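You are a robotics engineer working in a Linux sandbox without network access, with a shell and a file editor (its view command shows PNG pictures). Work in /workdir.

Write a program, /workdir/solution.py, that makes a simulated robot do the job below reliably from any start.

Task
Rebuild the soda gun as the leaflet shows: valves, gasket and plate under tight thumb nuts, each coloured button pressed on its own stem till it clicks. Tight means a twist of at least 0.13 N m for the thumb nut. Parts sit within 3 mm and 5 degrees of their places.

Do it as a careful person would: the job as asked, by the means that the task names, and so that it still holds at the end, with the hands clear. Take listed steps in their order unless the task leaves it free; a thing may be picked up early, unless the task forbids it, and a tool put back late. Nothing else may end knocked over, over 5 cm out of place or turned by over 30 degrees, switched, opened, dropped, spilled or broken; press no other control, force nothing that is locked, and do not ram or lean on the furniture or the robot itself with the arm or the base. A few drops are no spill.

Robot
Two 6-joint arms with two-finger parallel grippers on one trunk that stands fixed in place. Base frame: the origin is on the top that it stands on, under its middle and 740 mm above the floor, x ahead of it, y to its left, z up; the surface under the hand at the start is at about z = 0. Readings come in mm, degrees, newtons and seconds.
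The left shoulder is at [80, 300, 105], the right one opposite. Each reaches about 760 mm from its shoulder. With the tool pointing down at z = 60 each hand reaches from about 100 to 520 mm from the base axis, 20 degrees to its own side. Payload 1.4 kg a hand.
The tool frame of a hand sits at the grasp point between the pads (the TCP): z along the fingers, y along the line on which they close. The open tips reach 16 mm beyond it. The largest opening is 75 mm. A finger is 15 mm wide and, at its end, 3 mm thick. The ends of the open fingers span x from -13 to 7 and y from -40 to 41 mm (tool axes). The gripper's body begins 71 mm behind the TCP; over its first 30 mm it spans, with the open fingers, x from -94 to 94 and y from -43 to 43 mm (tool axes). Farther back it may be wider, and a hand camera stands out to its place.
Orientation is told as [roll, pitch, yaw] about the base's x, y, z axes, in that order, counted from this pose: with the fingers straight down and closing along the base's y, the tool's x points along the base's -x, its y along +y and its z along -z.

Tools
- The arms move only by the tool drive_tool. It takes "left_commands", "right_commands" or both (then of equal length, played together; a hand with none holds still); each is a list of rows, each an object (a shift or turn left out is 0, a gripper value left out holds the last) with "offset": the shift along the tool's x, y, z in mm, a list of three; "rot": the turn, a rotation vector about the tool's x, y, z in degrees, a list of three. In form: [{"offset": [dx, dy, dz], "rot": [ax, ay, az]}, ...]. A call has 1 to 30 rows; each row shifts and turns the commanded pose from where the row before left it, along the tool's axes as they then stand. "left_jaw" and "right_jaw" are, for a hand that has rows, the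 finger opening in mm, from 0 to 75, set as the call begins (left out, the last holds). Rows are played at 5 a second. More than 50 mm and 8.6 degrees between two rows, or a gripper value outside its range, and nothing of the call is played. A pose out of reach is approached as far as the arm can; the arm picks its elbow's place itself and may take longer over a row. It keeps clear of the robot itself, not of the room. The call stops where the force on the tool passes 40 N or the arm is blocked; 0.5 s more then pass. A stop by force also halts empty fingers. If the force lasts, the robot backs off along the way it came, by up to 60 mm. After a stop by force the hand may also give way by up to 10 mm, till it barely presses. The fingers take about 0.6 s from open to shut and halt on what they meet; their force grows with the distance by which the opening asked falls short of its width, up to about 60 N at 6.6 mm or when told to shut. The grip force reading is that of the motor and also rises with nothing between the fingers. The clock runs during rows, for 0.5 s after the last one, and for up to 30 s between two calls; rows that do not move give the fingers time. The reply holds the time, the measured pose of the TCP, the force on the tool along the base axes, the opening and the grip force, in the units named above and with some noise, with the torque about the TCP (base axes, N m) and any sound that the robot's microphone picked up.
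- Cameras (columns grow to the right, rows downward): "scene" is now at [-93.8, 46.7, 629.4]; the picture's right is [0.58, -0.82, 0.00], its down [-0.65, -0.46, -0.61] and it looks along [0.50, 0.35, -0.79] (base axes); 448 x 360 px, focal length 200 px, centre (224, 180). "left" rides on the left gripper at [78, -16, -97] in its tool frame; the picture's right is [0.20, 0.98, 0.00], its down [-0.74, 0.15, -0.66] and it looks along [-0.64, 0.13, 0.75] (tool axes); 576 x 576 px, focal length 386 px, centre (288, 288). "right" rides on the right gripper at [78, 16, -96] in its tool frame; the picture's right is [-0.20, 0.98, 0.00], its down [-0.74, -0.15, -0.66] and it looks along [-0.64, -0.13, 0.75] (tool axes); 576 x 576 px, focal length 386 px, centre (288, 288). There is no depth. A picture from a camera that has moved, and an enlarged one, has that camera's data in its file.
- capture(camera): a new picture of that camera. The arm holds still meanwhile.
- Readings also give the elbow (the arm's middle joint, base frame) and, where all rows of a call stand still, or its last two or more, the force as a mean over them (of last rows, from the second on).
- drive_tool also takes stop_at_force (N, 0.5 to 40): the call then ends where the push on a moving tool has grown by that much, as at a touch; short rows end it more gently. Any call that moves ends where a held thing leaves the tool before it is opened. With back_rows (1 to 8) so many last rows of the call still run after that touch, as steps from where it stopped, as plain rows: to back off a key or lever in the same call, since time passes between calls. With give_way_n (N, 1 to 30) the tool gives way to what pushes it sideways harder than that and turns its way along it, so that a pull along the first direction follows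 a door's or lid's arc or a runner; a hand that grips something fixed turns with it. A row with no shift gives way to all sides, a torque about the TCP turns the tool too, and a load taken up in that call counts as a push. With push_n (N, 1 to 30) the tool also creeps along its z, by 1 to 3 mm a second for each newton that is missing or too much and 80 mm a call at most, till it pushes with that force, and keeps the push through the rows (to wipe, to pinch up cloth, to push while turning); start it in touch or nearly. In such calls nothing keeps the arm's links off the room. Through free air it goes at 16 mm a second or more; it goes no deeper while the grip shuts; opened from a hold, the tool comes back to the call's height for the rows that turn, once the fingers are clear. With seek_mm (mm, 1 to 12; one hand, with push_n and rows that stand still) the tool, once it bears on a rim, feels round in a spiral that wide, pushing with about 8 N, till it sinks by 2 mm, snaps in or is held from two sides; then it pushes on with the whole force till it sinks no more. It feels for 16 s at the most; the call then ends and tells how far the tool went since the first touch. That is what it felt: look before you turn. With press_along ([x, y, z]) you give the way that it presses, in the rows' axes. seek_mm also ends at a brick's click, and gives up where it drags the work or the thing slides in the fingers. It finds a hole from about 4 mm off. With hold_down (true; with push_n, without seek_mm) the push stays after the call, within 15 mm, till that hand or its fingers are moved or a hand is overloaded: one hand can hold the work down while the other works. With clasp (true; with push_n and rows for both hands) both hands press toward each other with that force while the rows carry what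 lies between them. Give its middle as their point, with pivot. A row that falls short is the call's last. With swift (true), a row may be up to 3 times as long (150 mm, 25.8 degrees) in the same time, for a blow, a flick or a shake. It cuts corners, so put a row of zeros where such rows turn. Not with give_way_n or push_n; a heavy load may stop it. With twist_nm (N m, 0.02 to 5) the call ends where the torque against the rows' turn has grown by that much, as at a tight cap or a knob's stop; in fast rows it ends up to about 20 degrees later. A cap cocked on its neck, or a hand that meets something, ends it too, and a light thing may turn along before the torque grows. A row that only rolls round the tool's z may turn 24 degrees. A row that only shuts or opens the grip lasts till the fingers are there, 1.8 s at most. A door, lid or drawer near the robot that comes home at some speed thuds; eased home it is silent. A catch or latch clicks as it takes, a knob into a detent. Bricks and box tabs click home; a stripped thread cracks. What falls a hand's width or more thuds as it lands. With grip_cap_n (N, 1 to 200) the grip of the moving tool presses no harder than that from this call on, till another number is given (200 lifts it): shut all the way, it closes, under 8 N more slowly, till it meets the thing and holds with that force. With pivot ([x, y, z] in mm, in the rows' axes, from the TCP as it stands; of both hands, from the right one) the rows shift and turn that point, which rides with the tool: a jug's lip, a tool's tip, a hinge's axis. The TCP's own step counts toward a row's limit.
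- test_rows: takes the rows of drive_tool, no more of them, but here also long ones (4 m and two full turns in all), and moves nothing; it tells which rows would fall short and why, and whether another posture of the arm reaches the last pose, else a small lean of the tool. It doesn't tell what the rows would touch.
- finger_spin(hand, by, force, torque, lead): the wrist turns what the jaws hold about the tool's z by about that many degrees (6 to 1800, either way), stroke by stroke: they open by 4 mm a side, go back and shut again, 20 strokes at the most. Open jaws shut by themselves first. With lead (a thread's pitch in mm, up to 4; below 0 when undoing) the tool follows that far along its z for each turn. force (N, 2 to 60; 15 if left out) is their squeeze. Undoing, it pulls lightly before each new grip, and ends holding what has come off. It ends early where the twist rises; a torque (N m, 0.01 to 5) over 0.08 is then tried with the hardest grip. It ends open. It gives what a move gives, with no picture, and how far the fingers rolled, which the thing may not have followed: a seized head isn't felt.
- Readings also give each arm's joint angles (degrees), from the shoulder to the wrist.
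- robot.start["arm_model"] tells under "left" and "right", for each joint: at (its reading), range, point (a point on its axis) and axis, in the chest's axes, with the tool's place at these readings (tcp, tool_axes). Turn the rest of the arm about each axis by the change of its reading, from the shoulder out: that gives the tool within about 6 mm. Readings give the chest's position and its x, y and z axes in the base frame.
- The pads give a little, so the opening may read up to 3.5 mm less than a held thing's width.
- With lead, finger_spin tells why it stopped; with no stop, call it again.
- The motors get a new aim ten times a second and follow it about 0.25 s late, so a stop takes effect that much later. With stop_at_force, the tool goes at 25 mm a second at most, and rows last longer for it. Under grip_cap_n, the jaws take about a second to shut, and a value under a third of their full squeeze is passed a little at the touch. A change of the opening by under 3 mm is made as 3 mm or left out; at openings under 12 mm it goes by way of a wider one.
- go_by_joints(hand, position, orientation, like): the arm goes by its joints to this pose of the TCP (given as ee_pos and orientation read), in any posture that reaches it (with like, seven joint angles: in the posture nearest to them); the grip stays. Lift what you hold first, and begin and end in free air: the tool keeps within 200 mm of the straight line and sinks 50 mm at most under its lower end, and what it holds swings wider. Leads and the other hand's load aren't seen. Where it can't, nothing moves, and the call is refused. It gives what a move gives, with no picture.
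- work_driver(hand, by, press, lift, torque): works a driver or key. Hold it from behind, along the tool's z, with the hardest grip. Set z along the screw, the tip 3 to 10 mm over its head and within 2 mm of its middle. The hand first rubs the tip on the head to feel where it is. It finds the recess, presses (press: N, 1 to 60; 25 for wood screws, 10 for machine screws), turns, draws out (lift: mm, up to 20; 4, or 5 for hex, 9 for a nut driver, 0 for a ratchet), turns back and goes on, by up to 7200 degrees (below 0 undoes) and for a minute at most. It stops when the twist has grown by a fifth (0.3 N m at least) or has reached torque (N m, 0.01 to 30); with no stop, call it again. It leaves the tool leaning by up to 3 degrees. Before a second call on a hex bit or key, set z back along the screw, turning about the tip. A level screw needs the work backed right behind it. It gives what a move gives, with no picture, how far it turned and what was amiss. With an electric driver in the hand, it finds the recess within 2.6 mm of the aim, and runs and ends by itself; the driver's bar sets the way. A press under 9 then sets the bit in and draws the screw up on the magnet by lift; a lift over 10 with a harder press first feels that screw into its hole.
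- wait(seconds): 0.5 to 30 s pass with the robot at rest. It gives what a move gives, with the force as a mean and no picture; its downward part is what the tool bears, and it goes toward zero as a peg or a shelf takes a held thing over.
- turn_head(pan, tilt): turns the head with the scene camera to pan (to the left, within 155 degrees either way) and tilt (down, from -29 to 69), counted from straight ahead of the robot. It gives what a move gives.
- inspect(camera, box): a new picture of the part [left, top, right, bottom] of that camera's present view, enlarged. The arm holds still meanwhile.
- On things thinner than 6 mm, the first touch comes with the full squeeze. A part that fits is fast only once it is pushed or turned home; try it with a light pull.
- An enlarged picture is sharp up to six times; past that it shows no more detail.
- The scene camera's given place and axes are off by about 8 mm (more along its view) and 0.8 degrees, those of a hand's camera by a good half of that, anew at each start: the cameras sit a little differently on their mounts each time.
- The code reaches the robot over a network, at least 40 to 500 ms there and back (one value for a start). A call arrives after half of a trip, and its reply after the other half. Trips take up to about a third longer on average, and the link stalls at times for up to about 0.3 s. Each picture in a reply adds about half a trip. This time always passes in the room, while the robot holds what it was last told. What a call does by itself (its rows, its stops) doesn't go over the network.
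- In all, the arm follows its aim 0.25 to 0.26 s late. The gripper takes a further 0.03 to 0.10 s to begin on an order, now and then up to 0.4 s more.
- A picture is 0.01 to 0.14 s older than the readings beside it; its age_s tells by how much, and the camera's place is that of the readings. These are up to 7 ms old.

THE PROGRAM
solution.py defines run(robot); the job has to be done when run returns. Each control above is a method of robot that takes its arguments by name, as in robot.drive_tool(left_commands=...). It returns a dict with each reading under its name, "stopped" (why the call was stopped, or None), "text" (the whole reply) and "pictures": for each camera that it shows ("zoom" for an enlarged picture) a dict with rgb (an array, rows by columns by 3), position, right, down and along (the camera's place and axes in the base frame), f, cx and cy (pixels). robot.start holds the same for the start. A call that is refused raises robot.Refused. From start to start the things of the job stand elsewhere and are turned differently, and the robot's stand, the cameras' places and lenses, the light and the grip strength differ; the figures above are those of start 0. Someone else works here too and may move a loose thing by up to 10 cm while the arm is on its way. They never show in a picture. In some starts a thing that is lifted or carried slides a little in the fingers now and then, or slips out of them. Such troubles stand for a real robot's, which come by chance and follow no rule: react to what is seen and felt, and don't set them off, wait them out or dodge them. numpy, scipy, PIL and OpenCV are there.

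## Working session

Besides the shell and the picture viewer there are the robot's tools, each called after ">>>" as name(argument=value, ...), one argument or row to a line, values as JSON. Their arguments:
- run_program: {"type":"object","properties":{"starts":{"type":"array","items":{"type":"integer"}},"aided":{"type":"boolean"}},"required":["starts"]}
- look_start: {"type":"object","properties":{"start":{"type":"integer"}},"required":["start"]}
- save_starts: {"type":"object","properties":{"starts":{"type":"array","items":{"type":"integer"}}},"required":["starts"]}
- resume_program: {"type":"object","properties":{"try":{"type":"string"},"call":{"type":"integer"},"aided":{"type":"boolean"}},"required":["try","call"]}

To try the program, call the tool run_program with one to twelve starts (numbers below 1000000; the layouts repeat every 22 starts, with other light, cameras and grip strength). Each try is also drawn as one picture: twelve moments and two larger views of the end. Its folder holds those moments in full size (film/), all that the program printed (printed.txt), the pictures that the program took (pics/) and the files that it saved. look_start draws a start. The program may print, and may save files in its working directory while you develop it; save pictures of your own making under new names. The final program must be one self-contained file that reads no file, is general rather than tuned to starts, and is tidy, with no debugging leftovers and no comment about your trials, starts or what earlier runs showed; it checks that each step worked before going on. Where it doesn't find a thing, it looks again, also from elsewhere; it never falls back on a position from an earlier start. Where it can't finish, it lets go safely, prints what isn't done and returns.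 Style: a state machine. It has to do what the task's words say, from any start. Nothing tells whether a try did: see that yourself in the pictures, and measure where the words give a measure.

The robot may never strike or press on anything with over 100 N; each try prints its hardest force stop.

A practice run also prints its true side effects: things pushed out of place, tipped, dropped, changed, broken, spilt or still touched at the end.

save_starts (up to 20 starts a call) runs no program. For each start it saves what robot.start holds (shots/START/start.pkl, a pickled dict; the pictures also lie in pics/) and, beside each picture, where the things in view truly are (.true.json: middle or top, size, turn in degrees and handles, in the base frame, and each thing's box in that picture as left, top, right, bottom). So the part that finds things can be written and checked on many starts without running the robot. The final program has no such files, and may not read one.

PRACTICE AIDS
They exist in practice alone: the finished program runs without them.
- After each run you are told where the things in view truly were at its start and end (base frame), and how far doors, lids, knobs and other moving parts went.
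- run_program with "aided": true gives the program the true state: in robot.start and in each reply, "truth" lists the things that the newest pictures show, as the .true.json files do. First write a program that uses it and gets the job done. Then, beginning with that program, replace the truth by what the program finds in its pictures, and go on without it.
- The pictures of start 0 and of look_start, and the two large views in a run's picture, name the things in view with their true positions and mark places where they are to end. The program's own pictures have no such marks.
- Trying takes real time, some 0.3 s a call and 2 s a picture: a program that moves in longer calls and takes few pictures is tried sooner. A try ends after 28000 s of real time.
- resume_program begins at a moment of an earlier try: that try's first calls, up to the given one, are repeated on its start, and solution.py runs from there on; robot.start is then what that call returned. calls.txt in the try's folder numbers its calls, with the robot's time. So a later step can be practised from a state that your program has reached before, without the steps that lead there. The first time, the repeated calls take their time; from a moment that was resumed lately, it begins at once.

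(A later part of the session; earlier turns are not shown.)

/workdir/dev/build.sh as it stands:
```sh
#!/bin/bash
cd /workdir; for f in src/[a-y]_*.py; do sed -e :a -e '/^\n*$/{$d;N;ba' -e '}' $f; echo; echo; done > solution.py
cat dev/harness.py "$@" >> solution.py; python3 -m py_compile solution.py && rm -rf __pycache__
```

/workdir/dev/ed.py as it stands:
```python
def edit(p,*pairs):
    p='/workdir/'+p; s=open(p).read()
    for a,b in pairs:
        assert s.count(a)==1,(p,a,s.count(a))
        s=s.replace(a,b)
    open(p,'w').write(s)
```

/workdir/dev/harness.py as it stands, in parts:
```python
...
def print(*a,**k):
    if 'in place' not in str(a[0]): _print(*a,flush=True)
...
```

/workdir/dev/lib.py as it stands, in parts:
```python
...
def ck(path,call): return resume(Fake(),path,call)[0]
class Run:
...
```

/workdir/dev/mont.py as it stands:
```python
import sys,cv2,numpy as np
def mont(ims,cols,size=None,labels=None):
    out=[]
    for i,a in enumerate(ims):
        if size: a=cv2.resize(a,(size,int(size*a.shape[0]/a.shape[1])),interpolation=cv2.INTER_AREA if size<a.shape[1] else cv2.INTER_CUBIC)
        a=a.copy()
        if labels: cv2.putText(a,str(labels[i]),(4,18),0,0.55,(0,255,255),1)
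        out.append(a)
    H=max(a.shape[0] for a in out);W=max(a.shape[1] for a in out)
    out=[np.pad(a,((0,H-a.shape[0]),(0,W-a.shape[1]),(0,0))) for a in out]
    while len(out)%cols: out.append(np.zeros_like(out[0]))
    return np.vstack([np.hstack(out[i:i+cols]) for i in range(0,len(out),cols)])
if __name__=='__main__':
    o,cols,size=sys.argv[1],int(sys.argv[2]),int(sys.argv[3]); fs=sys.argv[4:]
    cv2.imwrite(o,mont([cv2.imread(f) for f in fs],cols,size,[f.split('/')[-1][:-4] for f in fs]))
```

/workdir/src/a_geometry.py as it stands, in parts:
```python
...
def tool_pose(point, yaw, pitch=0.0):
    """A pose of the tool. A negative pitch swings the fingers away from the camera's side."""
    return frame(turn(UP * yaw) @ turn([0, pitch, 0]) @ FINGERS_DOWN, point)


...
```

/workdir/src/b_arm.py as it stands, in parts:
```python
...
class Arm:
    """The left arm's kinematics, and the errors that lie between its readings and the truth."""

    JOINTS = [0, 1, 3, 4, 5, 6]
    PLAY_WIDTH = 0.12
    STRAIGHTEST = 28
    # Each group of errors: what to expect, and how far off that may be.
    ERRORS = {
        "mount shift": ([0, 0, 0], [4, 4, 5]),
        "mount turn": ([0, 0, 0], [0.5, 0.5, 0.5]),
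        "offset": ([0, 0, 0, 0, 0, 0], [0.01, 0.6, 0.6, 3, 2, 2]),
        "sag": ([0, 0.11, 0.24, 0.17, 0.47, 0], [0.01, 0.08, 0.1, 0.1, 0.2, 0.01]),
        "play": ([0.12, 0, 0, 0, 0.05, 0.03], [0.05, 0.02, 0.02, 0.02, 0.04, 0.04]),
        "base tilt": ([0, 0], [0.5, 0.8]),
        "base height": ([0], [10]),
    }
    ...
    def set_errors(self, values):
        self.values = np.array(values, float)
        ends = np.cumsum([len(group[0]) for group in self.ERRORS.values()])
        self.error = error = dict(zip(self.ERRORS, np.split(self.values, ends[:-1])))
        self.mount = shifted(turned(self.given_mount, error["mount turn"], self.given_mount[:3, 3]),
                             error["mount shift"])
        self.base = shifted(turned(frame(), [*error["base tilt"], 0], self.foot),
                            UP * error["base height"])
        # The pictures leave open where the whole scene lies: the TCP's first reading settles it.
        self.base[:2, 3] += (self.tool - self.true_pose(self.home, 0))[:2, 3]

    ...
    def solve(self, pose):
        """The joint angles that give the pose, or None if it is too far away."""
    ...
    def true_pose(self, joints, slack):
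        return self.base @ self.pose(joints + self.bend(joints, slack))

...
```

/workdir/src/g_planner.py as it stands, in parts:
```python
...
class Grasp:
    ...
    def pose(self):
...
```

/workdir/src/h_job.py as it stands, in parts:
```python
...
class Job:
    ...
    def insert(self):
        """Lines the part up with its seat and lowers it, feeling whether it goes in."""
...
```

```bash
cd /workdir; cat runs/029_start9/trace.txt | cut -c1-900
```

```text
  SURVEY:0 
  gasket [484. 351.  13.] 1.00; plate [486. 130.  14.] 1.00; red button [239. 326.   7.] 0.99 col -13/13; valve [295. 308.  18.] 0.95; valve [240. 220.  18.] 0.90; valve [203. 378.  18.] 0.90; green button [249. 405.   7.] 0.91 col -13/55; valve [257. 268.  18.] 0.89; valve [220. 249.  18.] 0.90; valve [408. 159.  18.] 0.87; thumb nut [269. 134.  10.] 0.96; blue button [256.  25.   7.] 0.91 col -13/18; thumb nut [137.  42.  10.] 0.87; brown button [205. 191.   7.] 0.94 col -14/16; yellow button [400.  77.   7.] 0.97 col -13/18; orange button [326. 644.   7.] 0.95 col -12/47; purple button [367. 580.   7.] 0.94 col -13/24; valve [424. 354.  18.] 0.92; white button [514. 620.   7.] 0.97 col -16/17 shifts [array([ 0.2,  0.5, -0.7]), array([ 0.7,  0.3, -0.5])] gun [359.3 279.7]
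  CHOOSE:71 APPROACH:71 [grasp y-90 p0 r0 a0 o19] AIM:74 [confirm@76 1.28 [295. 308.  18.] [-0.   0.1 -0. ] t0] TAKE:76 CARRY:82 GAUGE:84 [gauge@85 0.85 [ 0.5 -0.4 -0.6] lean -0.1->-0.2] INSERT:85 [rim@86 1.12 [0.8 0.2 0.1]] [settle@87 [ 1.5 -0.   1.6] in 8] ** the valve has not gone in
  RECOVER:96 [down [ 2.7  0.6 19. ] od 13 F[2.2, 0.9, 10.5]] CARRY:98 GAUGE:100 [gauge@101 0.84 [ 0.3 -0.1 -0.3] lean -0.2->0.2] INSERT:101 [rim@102 1.13 [0.5 0.3 0. ]] [down [ 0.7  0.3 -0.3] od 12 F[2.8, -1.1, 7.3]] CHECK:114 [seated@115 1.35 [0.4 0.3 0.8] t0.5]
  CHOOSE:115 APPROACH:115 [grasp y0 p0 r0 a0 o19] AIM:117 [confirm@119 1.31 [424. 354.  19.] [0.6 0.3 0. ] t0] TAKE:119 CARRY:126 GAUGE:128 [gauge@129 0.88 [ 0.6 -0.3 -0.3] lean -0.2->0.4] INSERT:129 [rim@130 1.13 [0.6 0.1 0. ]] [down [ 0.6  0.  -0.9] od 10 F[3.8, 0.9, 7.7]] CHECK:138 [seated@139 1.35 [ 0.3 -0.1  0.9] t0.6]
  CHOOSE:139 APPROACH:139 [grasp y-15 p0 r0 a0 o19] AIM:142 [confirm@144 1.35 [220. 248.  18.] [-0.3 -0.7 -0. ] t0] TAKE:144 CARRY:149 GAUGE:151 [gauge@152 0.80 [ 0.2 -0.4 -0.5] lean -0.4->-0.3] INSERT:152 [rim@153 1.13 [ 0.3 -0.5  0. ]] [down [ 0.7 -0.5 -0.5] od 11 F[2.7, -1.8, 7.5]] CHECK:161 [seated@162 1.35 [ 0.4 -0.   0.7] t0.5]
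  CHOOSE:162 APPROACH:162 [grasp y0 p0 r0 a0 o19] AIM:165 [confirm@167 1.36 [240. 219.  18.] [ 0.1 -0.4 -0. ] t0] TAKE:167 CARRY:175 GAUGE:177 [gauge@178 0.79 [ 0.1 -0.3 -0.4] lean 0.1->0.5] INSERT:178 [rim@179 1.13 [ 0.4 -0.2  0. ]] [settle@180 [-0.8  0.8 -1.1] in 7] [down [ 1.  -0.2 -0.5] od 10 F[3.1, -0.1, 6.2]] CHECK:192 [seated@193 1.32 [ 1.2 -0.8 -0. ] t0.7]
  CHOOSE:193 APPROACH:193 [grasp y-30 p0 r0 a0 o19] AIM:196 [ident@198 [195. 378.  18.] 0.78->1.32 valve t0] [confirm@199 1.30 [203. 379.  19.] [-0.1  0.7  0. ] t0] TAKE:199 CARRY:204 GAUGE:206 [gauge@207 0.92 [ 0.3 -0.3 -0.2] lean -0.2->0.1] INSERT:207 [rim@208 1.12 [0.5 0.2 0. ]] [down [ 1.3 -0.1 -1.1] od 9 F[2.6, 0.5, 7.1]] CHECK:220 [seated@221 1.33 [ 1.1 -0.1 -0.2] t0.1]
  CHOOSE:221 APPROACH:221 [grasp y0 p0 r0 a0 o19] AIM:224 [confirm@226 1.32 [257. 268.  19.] [-0.1  0.   0. ] t0] TAKE:226 CARRY:231 GAUGE:233 [gauge@234 0.85 [-0.  -0.3 -0.4] lean -0.1->0.2] INSERT:234 [rim@235 1.13 [0.7 0.  0. ]] [down [ 0.8 -0.2 -0.9] od 9 F[3.1, -0.6, 8.9]] CHECK:247 [seated@248 1.32 [ 0.9 -0.  -0. ] t0.5]
  CHOOSE:248 APPROACH:248 [grasp y0 p0 r0 a0 o19] AIM:250 [confirm@252 1.28 [409. 159.  18.] [ 0.6  0.1 -0. ] t0] TAKE:252 CARRY:258 GAUGE:260 [gauge@261 0.99 [ 0.8 -0.5 -0.6] lean -0.1->0.6] INSERT:261 [rim@262 1.13 [ 0.7 -0.1  0. ]] [down [ 0.6  0.3 -0.5] od 11 F[1.2, -0.2, 6.4]] CHECK:271 [seated@272 1.30 [ 1.5  0.4 -0. ] t0.9]
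  CHOOSE:272
  SEARCH:272 [ident@275 [391. 525.  23.] 0.81->0.47 -] [ident@276 [347. 486.  23.] 0.70->0.51 -] [ident@277 [336. 412.   8.] 0.69->0.55 -] [ident@278 [399. 522.  23.] 0.67->0.46 -] [ident@279 [442. 520.  23.] 0.62->0.38 -] [ident@280 [435. 525.  23.] 0.59->0.38 -] [ident@281 [442. 481.  23.] 0.56->0.37 -] [ident@282 [347. 474.  23.] 0.56->0.50 -] [ident@283 [506. 157.  21.] 0.56->0.41 -] [ident@286 [344. 257.  71.] 0.70->0.62 -] [ident@287 [344. 239.  71.] 0.68->0.59 -] [ident@288 [332. 363.   8.] 0.61->0.45 -] [ident@289 [517. 256.   5.] 0.61->0.34 -] [ident@290 [481. 366.  19.] 0.57->0.40 -] [ident@291 [472. 392.  19.] 0.55->0.42 -] [ident@295 [384. 450.   5.] 0.67->0.58 -] [ident@298 [337. 187.   8.] 0.69->0.67 -] [ident@299 [507. 110.  21.] 0.68->0.52 -] [ident@300 [345. 411.   8.] 0.64->0.44 -] [ident@301 [488. 215.  21.] 0.58->0.41 -] [ident@302 [401. 480.  23.] 0.56->0.36 -] [iden
  CHOOSE:308 APPROACH:308 [grasp y0 p8 r0 a3 sl o19] AIM:311 [confirm@313 1.22 [389. 404.  21.] [ 0.6 -0.  -0. ] t0] TAKE:313 CARRY:322 GAUGE:324 [gauge@325 1.15 [ 1.8 -0.4 -1. ] lean -8.1->-8.1] INSERT:325 [rim@326 1.10 [-0.6 -0.1 -0. ]] [down [ 0.5 -0.9 -0.3] od 11 F[1.5, -0.1, 9.9]] CHECK:334 [seated@335 1.39 [-1.2 -0.4  1.1] t0.3]
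  CHOOSE:335 APPROACH:335 [grasp y83 p0 r0 a0 o69] AIM:337 [confirm@339 1.39 [486. 351.  14.] [1.2 0.  0.5] t0] TAKE:339 CARRY:346 GAUGE:349 [gauge@350 1.34 [ 0.2 -0.3  0.9] lean 0.1->0.3] INSERT:350 [rim@350 1.34 [ 0.2  0.5 -0.7]] [down [0.6 0.2 1. ] od 12 F[1.7, -0.3, 8.6]] CHECK:362 [seated@363 0.99 [-0.2  0.3  0.1] t0.5]
  CHOOSE:363 APPROACH:363 [grasp y-68 p0 r0 a0 o69] AIM:365 [confirm@367 1.40 [486. 130.  15.] [ 0.1 -0.3  0.7] t1] TAKE:367 CARRY:376 GAUGE:378 [gauge@379 1.33 [ 0.1 -0.4  0.4] lean -0.0->0.2] INSERT:379 [rim@379 1.33 [ 0.2  0.5 -0.7]] [down [1.1 1.  0.5] od 12 F[1.3, -1.0, 6.9]] CHECK:386 [seated@387 0.98 [0.5 1.3 0.6] t0.3]
  CHOOSE:387 APPROACH:387 [grasp y0 p0 r0 a0 o32] AIM:389 [confirm@391 1.05 [270. 133.  10.] [ 0.3 -0.4  0.1] t0] TAKE:391 CARRY:397 GAUGE:399 [gauge@400 0.97 [-0.6 -0.2  0.5] lean -0.0->0.1] INSERT:400 [rim@401 0.97 [1.1 0.  0.1]] [down [ 1.1 -0.1 -1.4] od 9 F[2.4, 0.2, 7.2]] CHECK:410 [seated@411 0.99 [ 0.2 -0.   0.3] t0.2] REGRIP:411 TIGHTEN:414 [!477 stopped in row 24 (left hand): the torque grew by the amount asked; the commanded pose is now the measured one] CHECK:484 [seated@485 0.93 [ 0.6 -0.1 -5.3] t0.1]
  CHOOSE:485 APPROACH:485 [grasp y0 p0 r0 a0 o32] AIM:487 [confirm@489 1.01 [137.  41.  10.] [ 0.4 -1.1  0. ] t0] TAKE:489 CARRY:494 GAUGE:496 [gauge@497 1.00 [-0.5 -0.3  0.4] lean 0.0->0.2] INSERT:497 [rim@498 0.93 [ 0.9 -0.9  0.1]] [down [ 1.  -0.1 -1.2] od 9 F[2.7, -0.7, 5.8]] CHECK:508 [seated@509 0.94 [ 0.  -0.2 -0.1] t0.2] REGRIP:509 TIGHTEN:512 [!581 stopped in row 26 (left hand): the torque grew by the amount asked; the commanded pose is now the measured one] CHECK:589 [seated@590 0.92 [ 0.1 -0.5 -5.1] t0.1]
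  CHOOSE:590 APPROACH:590 [grasp y0 p-24 r0 a3 sl o27] AIM:593 [confirm@595 1.11 [514. 620.   7.] [-0.2  0.1  0.2] t0 col -16/18] TAKE:595 [settle@601 [-1.3 -1.4 -8. ] in 1] CARRY:604 GAUGE:606 [gauge@607 0.71 [ 0.4 -0.4 -0.6] lean 24.1->23.9] INSERT:607 [rim@608 1.13 [-0.1 -0.2 -0. ]] ** the white button has not gone in
  RECOVER:614 [down [ 1.7 -0.4  4.6] od 12 F[-0.2, -1.5, 7.2]] CARRY:616 GAUGE:618 [gauge@619 0.72 [ 0.1 -0.1 -0.1] lean 23.9->24.0] INSERT:619 [rim@620 1.12 [-0.3 -0.2 -0. ]] ** the white button has not gone in
  RECOVER:626 [down [ 1.  -0.4  4.2] od 12 F[-0.5, -0.1, 6.7]] CARRY:628 GAUGE:630 [gauge@631 0.72 [ 0. -0. -0.] lean 24.0->23.9] REGAUGE:631 [gauge@635 0.87 [-0.1  0.   0.2] lean 24.0->24.2] CARRY:635 GAUGE:637 [gauge@638 0.57 [ 0.1 -0.  -0.2] lean 24.2->24.1] INSERT:638 [rim@639 1.16 [-0.8 -0.2 -0.1]] [settle@640 [ 1.  -0.8  3.1] in 8] ** the white button has not gone in
  RECOVER:649 [down [ 4.9 -0.9  6. ] od 13 F[0.3, 0.4, 7.3]] CARRY:651 GAUGE:653 [gauge@654 0.71 [ 0. -0. -0.] lean 24.1->24.0] INSERT:654 [rim@655 1.16 [-0.8 -0.3 -0.1]] PRESS:663 [!664 heard: snap] [down [-1.1 -0.1 -0.9] od 15 F[-1.3, -0.7, 9.6]] CHECK:667 [seated@668 1.06 [-0.5 -0.1  0.3] t0.2]
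  CHOOSE:668 APPROACH:668 [grasp y0 p0 r0 a0 o27] AIM:670 [confirm@672 1.07 [401.  76.   7.] [ 0.6 -1.1  0.1] t0 col -2/21] TAKE:672 CARRY:678 GAUGE:680 [gauge@681 0.85 [-0.1 -0.1  0.9] lean 0.1->0.2] INSERT:681 [rim@682 0.96 [ 0.6 -0.2  0. ]] PRESS:691 [!692 heard: snap] [down [ 1.2 -0.2 -2. ] od 13 F[3.9, -0.3, 10.0]] CHECK:695 [seated@696 1.00 [ 0.1 -0.5 -0.2] t0.1]
  CHOOSE:696 APPROACH:696 [grasp y15 p0 r0 a0 o27] AIM:698 [confirm@700 1.01 [249. 406.   7.] [ 0.2  0.6 -0.1] t0 col -7/88] TAKE:700 CARRY:706 GAUGE:708 [gauge@709 0.76 [-0.5 -0.2  1. ] lean 0.0->0.2] INSERT:709 [rim@710 1.12 [ 0.6 -0.3  0. ]] PRESS:718 [!719 heard: snap] [down [ 1.4 -0.4 -2.3] od 13 F[1.0, -0.3, 7.9]] CHECK:722 [seated@723 0.97 [ 0.4 -0.2 -0.5] t0.1]
  CHOOSE:723 APPROACH:723 [grasp y-15 p0 r0 a0 o27] AIM:726 [confirm@728 1.05 [205. 191.   7.] [ 0.7  0.5 -0.1] t0 col -9/10] TAKE:728 CARRY:734 GAUGE:736 [gauge@737 0.77 [-1.2 -0.2  1.2] lean -0.3->-0.1] INSERT:737 [rim@738 1.17 [0.7 0.  0. ]] PRESS:744 [!746 heard: snap] [down [ 1.3  0.3 -2.6] od 19 F[1.6, -0.1, 9.7]] CHECK:749 [seated@750 0.94 [ 0.5  0.  -0.4] t0.1]
  CHOOSE:750 APPROACH:750 [grasp y0 p0 r0 a0 o27] AIM:752 [confirm@754 1.00 [368. 580.   7.] [ 1.  -0.7  0. ] t0 col -6/34] TAKE:754 CARRY:761 GAUGE:763 [gauge@764 0.72 [-0.6 -0.2  0.7] lean 0.0->0.4] INSERT:764 [rim@765 0.97 [ 0.2 -0.3  0. ]] PRESS:771 [!772 heard: snap] [down [ 1.3 -0.  -2. ] od 14 F[4.0, -1.1, 8.9]] CHECK:775 [seated@776 0.87 [ 0.6 -0.2 -0.1] t0.1]
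  CHOOSE:776 APPROACH:776 [grasp y0 p0 r0 a0 o27] AIM:778 [confirm@780 1.10 [327. 643.   7.] [ 0.5 -0.3  0. ] t0 col -3/55] TAKE:780 CARRY:786 GAUGE:788 [gauge@789 0.76 [-0.4 -0.2  0.3] lean -0.2->-0.2] INSERT:789 [rim@790 0.95 [0.5 0.2 0. ]] PRESS:795 [!796 heard: snap] [down [ 0.9 -0.  -2. ] od 14 F[2.9, -1.1, 9.8]] CHECK:799 [seated@800 0.95 [ 0.6  0.  -0.7] t0.2]
  CHOOSE:800 APPROACH:800 [grasp y120 p8 r0 a0 sl o27] AIM:802 [confirm@804 0.92 [256.  25.   7.] [ 0.2 -0.   0. ] t0 col -4/39] TAKE:804 CARRY:812 GAUGE:814 [gauge@815 0.73 [-0.2 -0.2  0.2] lean -8.2->-8.1] INSERT:815 [rim@816 0.87 [ 0.2 -0.2  0. ]] PRESS:824 [!825 heard: snap] [down [ 1.1 -0.1 -2.1] od 15 F[3.1, 0.4, 11.6]] CHECK:828 [seated@829 0.88 [-0.2 -0.1 -0.1] t0.3]
  CHOOSE:829 APPROACH:829 [grasp y45 p0 r0 a0 o27] AIM:831 [confirm@833 1.06 [239. 326.   7.] [ 0. -0. -0.] t0 col -10/36] TAKE:833 CARRY:840 GAUGE:842 [gauge@843 0.76 [-0.7 -0.2  0.6] lean -0.3->-0.2] INSERT:843 [rim@844 0.90 [ 0.9 -0.8  0. ]] [settle@845 [1.2 1.5 0.1] in 8] PRESS:855 [!856 heard: snap] [down [ 1.2  0.1 -1.8] od 14 F[1.3, -0.1, 9.1]] CHECK:859 [seated@860 0.92 [ 0.7  0.  -0.4] t0.2]
  CHOOSE:860 FINISH:860
```

```bash
cd /workdir; cat dev/t14.py; cat dev/lib.py; ls runs | tail -40 | tr '\n' ' '
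```

```text
import sys; sys.path.insert(0,'/workdir/dev')
from lib import *
np.set_printoptions(precision=2,suppress=True,linewidth=220)
for name in sorted(os.listdir('runs')):
    if not name.startswith(('023','024')): continue
    cks=sorted(int(f[2:-4]) for f in os.listdir('runs/'+name) if f.startswith('ck'))
    if not cks: continue
    job=ck(name,cks[0]); a=job.hand.arm; b=job.bench
    if b.gun.pose is None: continue
    R=Run(name); st=R.D['start']
    q=a.solve(read_pose(st))
    s=(a.true_pose(q,0)-a.pose(q))[:3,3]
    d=[np.array(r['left_joint angles'])[Arm.JOINTS]-a.solve(read_pose(r)) for n,nm,k,r in R.D['log'][:90] if 'left_ee_pos' in r]
    print(name,'gun',b.gun.pose[:2,3]-[360,280],'s',s,'res',b.gun.pose[:2,3]-[360,280]-s[:2],'foot',a.foot[:2],'dq',np.abs(d).max(0), st['left_ee_pos'])
print(st['arm_model']['left'])
import glob,pickle,sys,os,warnings,time,json
os.chdir('/workdir')
for _f in sorted(glob.glob('/workdir/src/[a-y]_*.py'))+['/workdir/dev/harness.py']: exec(compile(open(_f).read(),_f,'exec'))
np.set_printoptions(precision=2,suppress=True,linewidth=200)
from mont import mont
class Fake:
    start=None
    class Refused(Exception): pass
    def test_rows(s,**k): return {'text':'every row is in reach'}
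def ck(path,call): return resume(Fake(),path,call)[0]
class Run:
    def __init__(s,name):
        s.name=name; s.D=pickle.load(open('/workdir/runs/'+name+'/data.pkl','rb'))
        s.files=[f for f in sorted(glob.glob('/workdir/runs/'+name+'/pics/*.png'),key=lambda f:int(f.split('/')[-1].split('_')[0])) if not f.split('/')[-1].startswith('000_')]
        s.calls=[v['call'] for v in s.D['views']]
        s.arm=Arm(s.D['start']); s.arm.set_errors(s.D['values'])
    def view(s,call):
        i=s.calls.index(call); v=View.__new__(View); v.__dict__.update(s.D['views'][i]); v.items=list(v.items)
        v.rgb=cv2.imread(s.files[i])[...,::-1].copy(); v.place(s.arm); return v
SH={x.name:x for x in (SPOOL,BUTTON,NUT,BORE,HOLE,STEM,STUD,GASKET,PLATE)}; SH['bores']=Pattern(BORE)
def draw(v,items,size=576):
    k=size/v.rgb.shape[1]; im=cv2.resize(v.rgb[...,::-1],None,fx=k,fy=k,interpolation=cv2.INTER_CUBIC)
    for (name,p,s),c in zip(items,[(0,255,0),(0,0,255),(255,0,255),(255,255,0)]*9):
        pts,_=SH[name].edges(p,v.eye,0.8)
        for q in (v.pixels(pts)+0.5)*k-0.5: cv2.circle(im,np.clip(q,-1e4,1e4).round().astype(int).tolist(),0 if size<450 else 1,c,-1)
    return im
def rebuilt(name):
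    """job with the bench refurnished from the survey pictures, and those views"""
    R=Run(name); c=min(int(f[2:-4]) for f in os.listdir('runs/'+name) if f.startswith('ck')); job=ck(name,c); b=job.bench
    old=job.hand.arm.base[:3,3].copy(); job.hand.arm.set_errors(R.D['values']); d=job.hand.arm.base[:3,3]-old
    for p in (b.gun,b.holder,*b.covers.values()):
        if p.pose is not None: p.pose=shifted(p.pose,d)
    views=[R.view(v['call']) for v in R.D['views'] if v['call']<=c and v['focal']<450][:30]
    b.parts=[]; b.furnish(views); job.hand.robot=Fake()
    T={}
    for v in R.D['views']:
        if v['call']<=c:
            for t in v['truth']:
                if any(k in t['name'] for k in ('spool','nut',' button')): T[tuple(np.round(t['centre']).tolist())]=t
    return job,views,T,R
013_start19 014_start17 015_start17 016_start17 017_start0 018_start0 019_start0 020_start0 021_start0 022_start0 023_start0 023_start1 024_start1 024_start10 024_start14 024_start17 024_start2 024_start3 024_start4 024_start5 024_start6 024_start7 024_start8 024_start9 025_start6 026_start6 027_start6 028_start10 028_start11 028_start12 028_start13 028_start14 028_start15 028_start16 028_start17 028_start18 028_start19 028_start2 028_start9 029_start9 
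```

```bash
cd /workdir; cat > dev/t22.py <<'E'
import sys; sys.path.insert(0,'/workdir/dev')
from lib import *
np.set_printoptions(precision=1,suppress=True,linewidth=220)
for name in sorted(os.listdir('runs')):
    if not name.startswith(('028','029')): continue
    cks=sorted(int(f[2:-4]) for f in os.listdir('runs/'+name) if f.startswith('ck'))
    job=ck(name,cks[0]); a=job.hand.arm; b=job.bench
    R=Run(name); st=R.D['start']
    gx=310 if name.split('start')[1] in('17','19') else 360
    res=b.gun.pose[:2,3]-[gx,280]
    out=[]
    for q in (a.home, np.array([0,26,76,79,90,0.]), a.solve(tool_pose([300,300,100],0))):
        s=(a.true_pose(q,0)-a.pose(q))[:3,3]
        out.append(res-s[:2])
    print(name,a.home,'res',*out,'foot',a.base[:2,3], a.error['offset'])
E
OMP_NUM_THREADS=1 python3 dev/t22.py
```

```text
028_start10 [ 0.3 25.8 76.6 79.9 89.7  0.4] res [-0.9  0.7] [-1.   0.6] [-1.4  0.6] foot [-8.6  8. ] [ 0.   0.8 -1.  -2.  -2.4  1.1]
028_start11 [ 0.4 25.8 76.5 78.8 89.7  0.4] res [-1.1  1.3] [-1.1  1.3] [-1.2  1.3] foot [13.1  8.5] [ 0.   0.  -0.5  3.  -3.1 -0.9]
028_start12 [ 0.4 25.7 76.7 78.9 89.7  0.4] res [-0.5 -0.5] [-0.5 -0.5] [-0.7 -0.5] foot [6.4 2.4] [-0.   0.6 -0.5  1.5 -1.6 -2.5]
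028_start13 [ 0.3 25.8 77.3 78.5 89.7  0.4] res [-0.6  0.4] [-0.7  0.3] [-0.9  0.3] foot [-6.   5.3] [ 0.   0.5 -0.6 -1.4 -2.2 -1.6]
028_start14 [ 0.4 26.1 71.4 84.  89.7  0.5] res [ 0.4 -1.7] [ 0.1 -1.7] [-0.3 -1.6] foot [-13. -14.] [-0.  -0.3 -1.  -2.8  4.9  0.9]
028_start15 [-62.2  21.3  83.6  74.3  90.4 -62. ] res [ 4.6 -1.5] [-0.2 -0.4] [-0.2 -0.4] foot [ 2.2 -2.7] [-0.   0.1 -0.1 -0.9  1.2  2.7]
028_start16 [-62.2  21.3  82.9  75.1  90.7 -62. ] res [ 0.1 -2.2] [-0.2 -0.2] [-0.6 -0.2] foot [-0.2 -2.7] [-0.   0.7 -1.   0.1 -0.2 -1.7]
028_start17 [ 0.4 25.8 77.1 78.3 89.6  0.3] res [-0.6  1.4] [-0.5  1.6] [-1.   1.6] foot [18.4  8.7] [-0.   0.7 -1.4  4.8 -1.9  4.7]
028_start18 [ 0.4 25.7 78.3 77.4 89.8  0.4] res [-0.2  0.3] [-0.2  0.3] [-0.3  0.3] foot [1.6 2.7] [ 0.   0.4 -0.2 -0.1 -1.9 -4.1]
028_start19 [-62.2  21.3  82.9  75.2  90.7 -62. ] res [-6.9 -0.3] [-0.8  0.9] [-0.9  0.8] foot [-2.   5.4] [ 0.   0.8 -0.4  0.6 -2.   0.6]
028_start2 [ 0.4 25.8 75.8 80.  89.8  0.5] res [-0.2  0.3] [-0.2  0.2] [-0.6  0.2] foot [-13.6  -2. ] [-0.   0.1 -0.8 -3.1  1.   1.2]
028_start9 [ 0.4 25.8 76.6 78.8 89.8  0.4] res [-0.6 -0.3] [-0.6 -0.2] [-0.8 -0.2] foot [ 9.8 -0.3] [ 0.   0.7 -0.7  2.5  0.4  0.4]
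029_start9 [ 0.4 25.8 76.6 78.8 89.8  0.4] res [-0.7 -0.3] [-0.7 -0.2] [-0.9 -0.2] foot [10.  -0.4] [ 0.   0.7 -0.5  2.5  0.4  0.5]
```

```bash
cd /workdir/dev; cat > /tmp/e.py <<'E'
from ed import edit
edit('/workdir/src/b_arm.py',
('''    STRAIGHTEST = 28
''','''    STRAIGHTEST = 28
    AHEAD = np.array([0, 26, 76, 79, 90, 0])
'''),
('''        # The pictures leave open where the whole scene lies: the TCP's first reading settles it.
        self.base[:2, 3] += (self.tool - self.true_pose(self.home, 0))[:2, 3]''',
'''        # The pictures leave open where the whole scene lies: the reading straight ahead settles it.
        self.base[:2, 3] += (self.pose(self.AHEAD) - self.true_pose(self.AHEAD, 0))[:2, 3]'''))
E
PYTHONPATH=. python3 /tmp/e.py; ./build.sh; cd ..; OMP_NUM_THREADS=1 python3 -c "
import sys; sys.path.insert(0,'dev')
from lib import *
R=Run('028_start19'); print(R.arm.base[:3,3])"
```

```text
[-2.    5.44 -6.94]Traceback (most recent call last):
  File "/tmp/e.py", line 2, in <module>
    edit('/workdir/src/b_arm.py',
    ~~~~^^^^^^^^^^^^^^^^^^^^^^^^^
    ('''    STRAIGHTEST = 28
    ^^^^^^^^^^^^^^^^^^^^^^^^
    ...<5 lines>...
    '''        # The pictures leave open where the whole scene lies: the reading straight ahead settles it.
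    ^^^^^^^^^^^^^^^^^^^^^^^^^^^^^^^^^^^^^^^^^^^^^^^^^^^^^^^^^^^^^^^^^^^^^^^^^^^^^^^^^^^^^^^^^^^^^^^^^^^^^^^
            self.base[:2, 3] += (self.pose(self.AHEAD) - self.true_pose(self.AHEAD, 0))[:2, 3]'''))
            ^^^^^^^^^^^^^^^^^^^^^^^^^^^^^^^^^^^^^^^^^^^^^^^^^^^^^^^^^^^^^^^^^^^^^^^^^^^^^^^^^^^^^^^
  File "/workdir/dev/ed.py", line 2, in edit
    p='/workdir/'+p; s=open(p).read()
                       ~~~~^^^
FileNotFoundError: [Errno 2] No such file or directory: '/workdir//workdir/src/b_arm.py'
```

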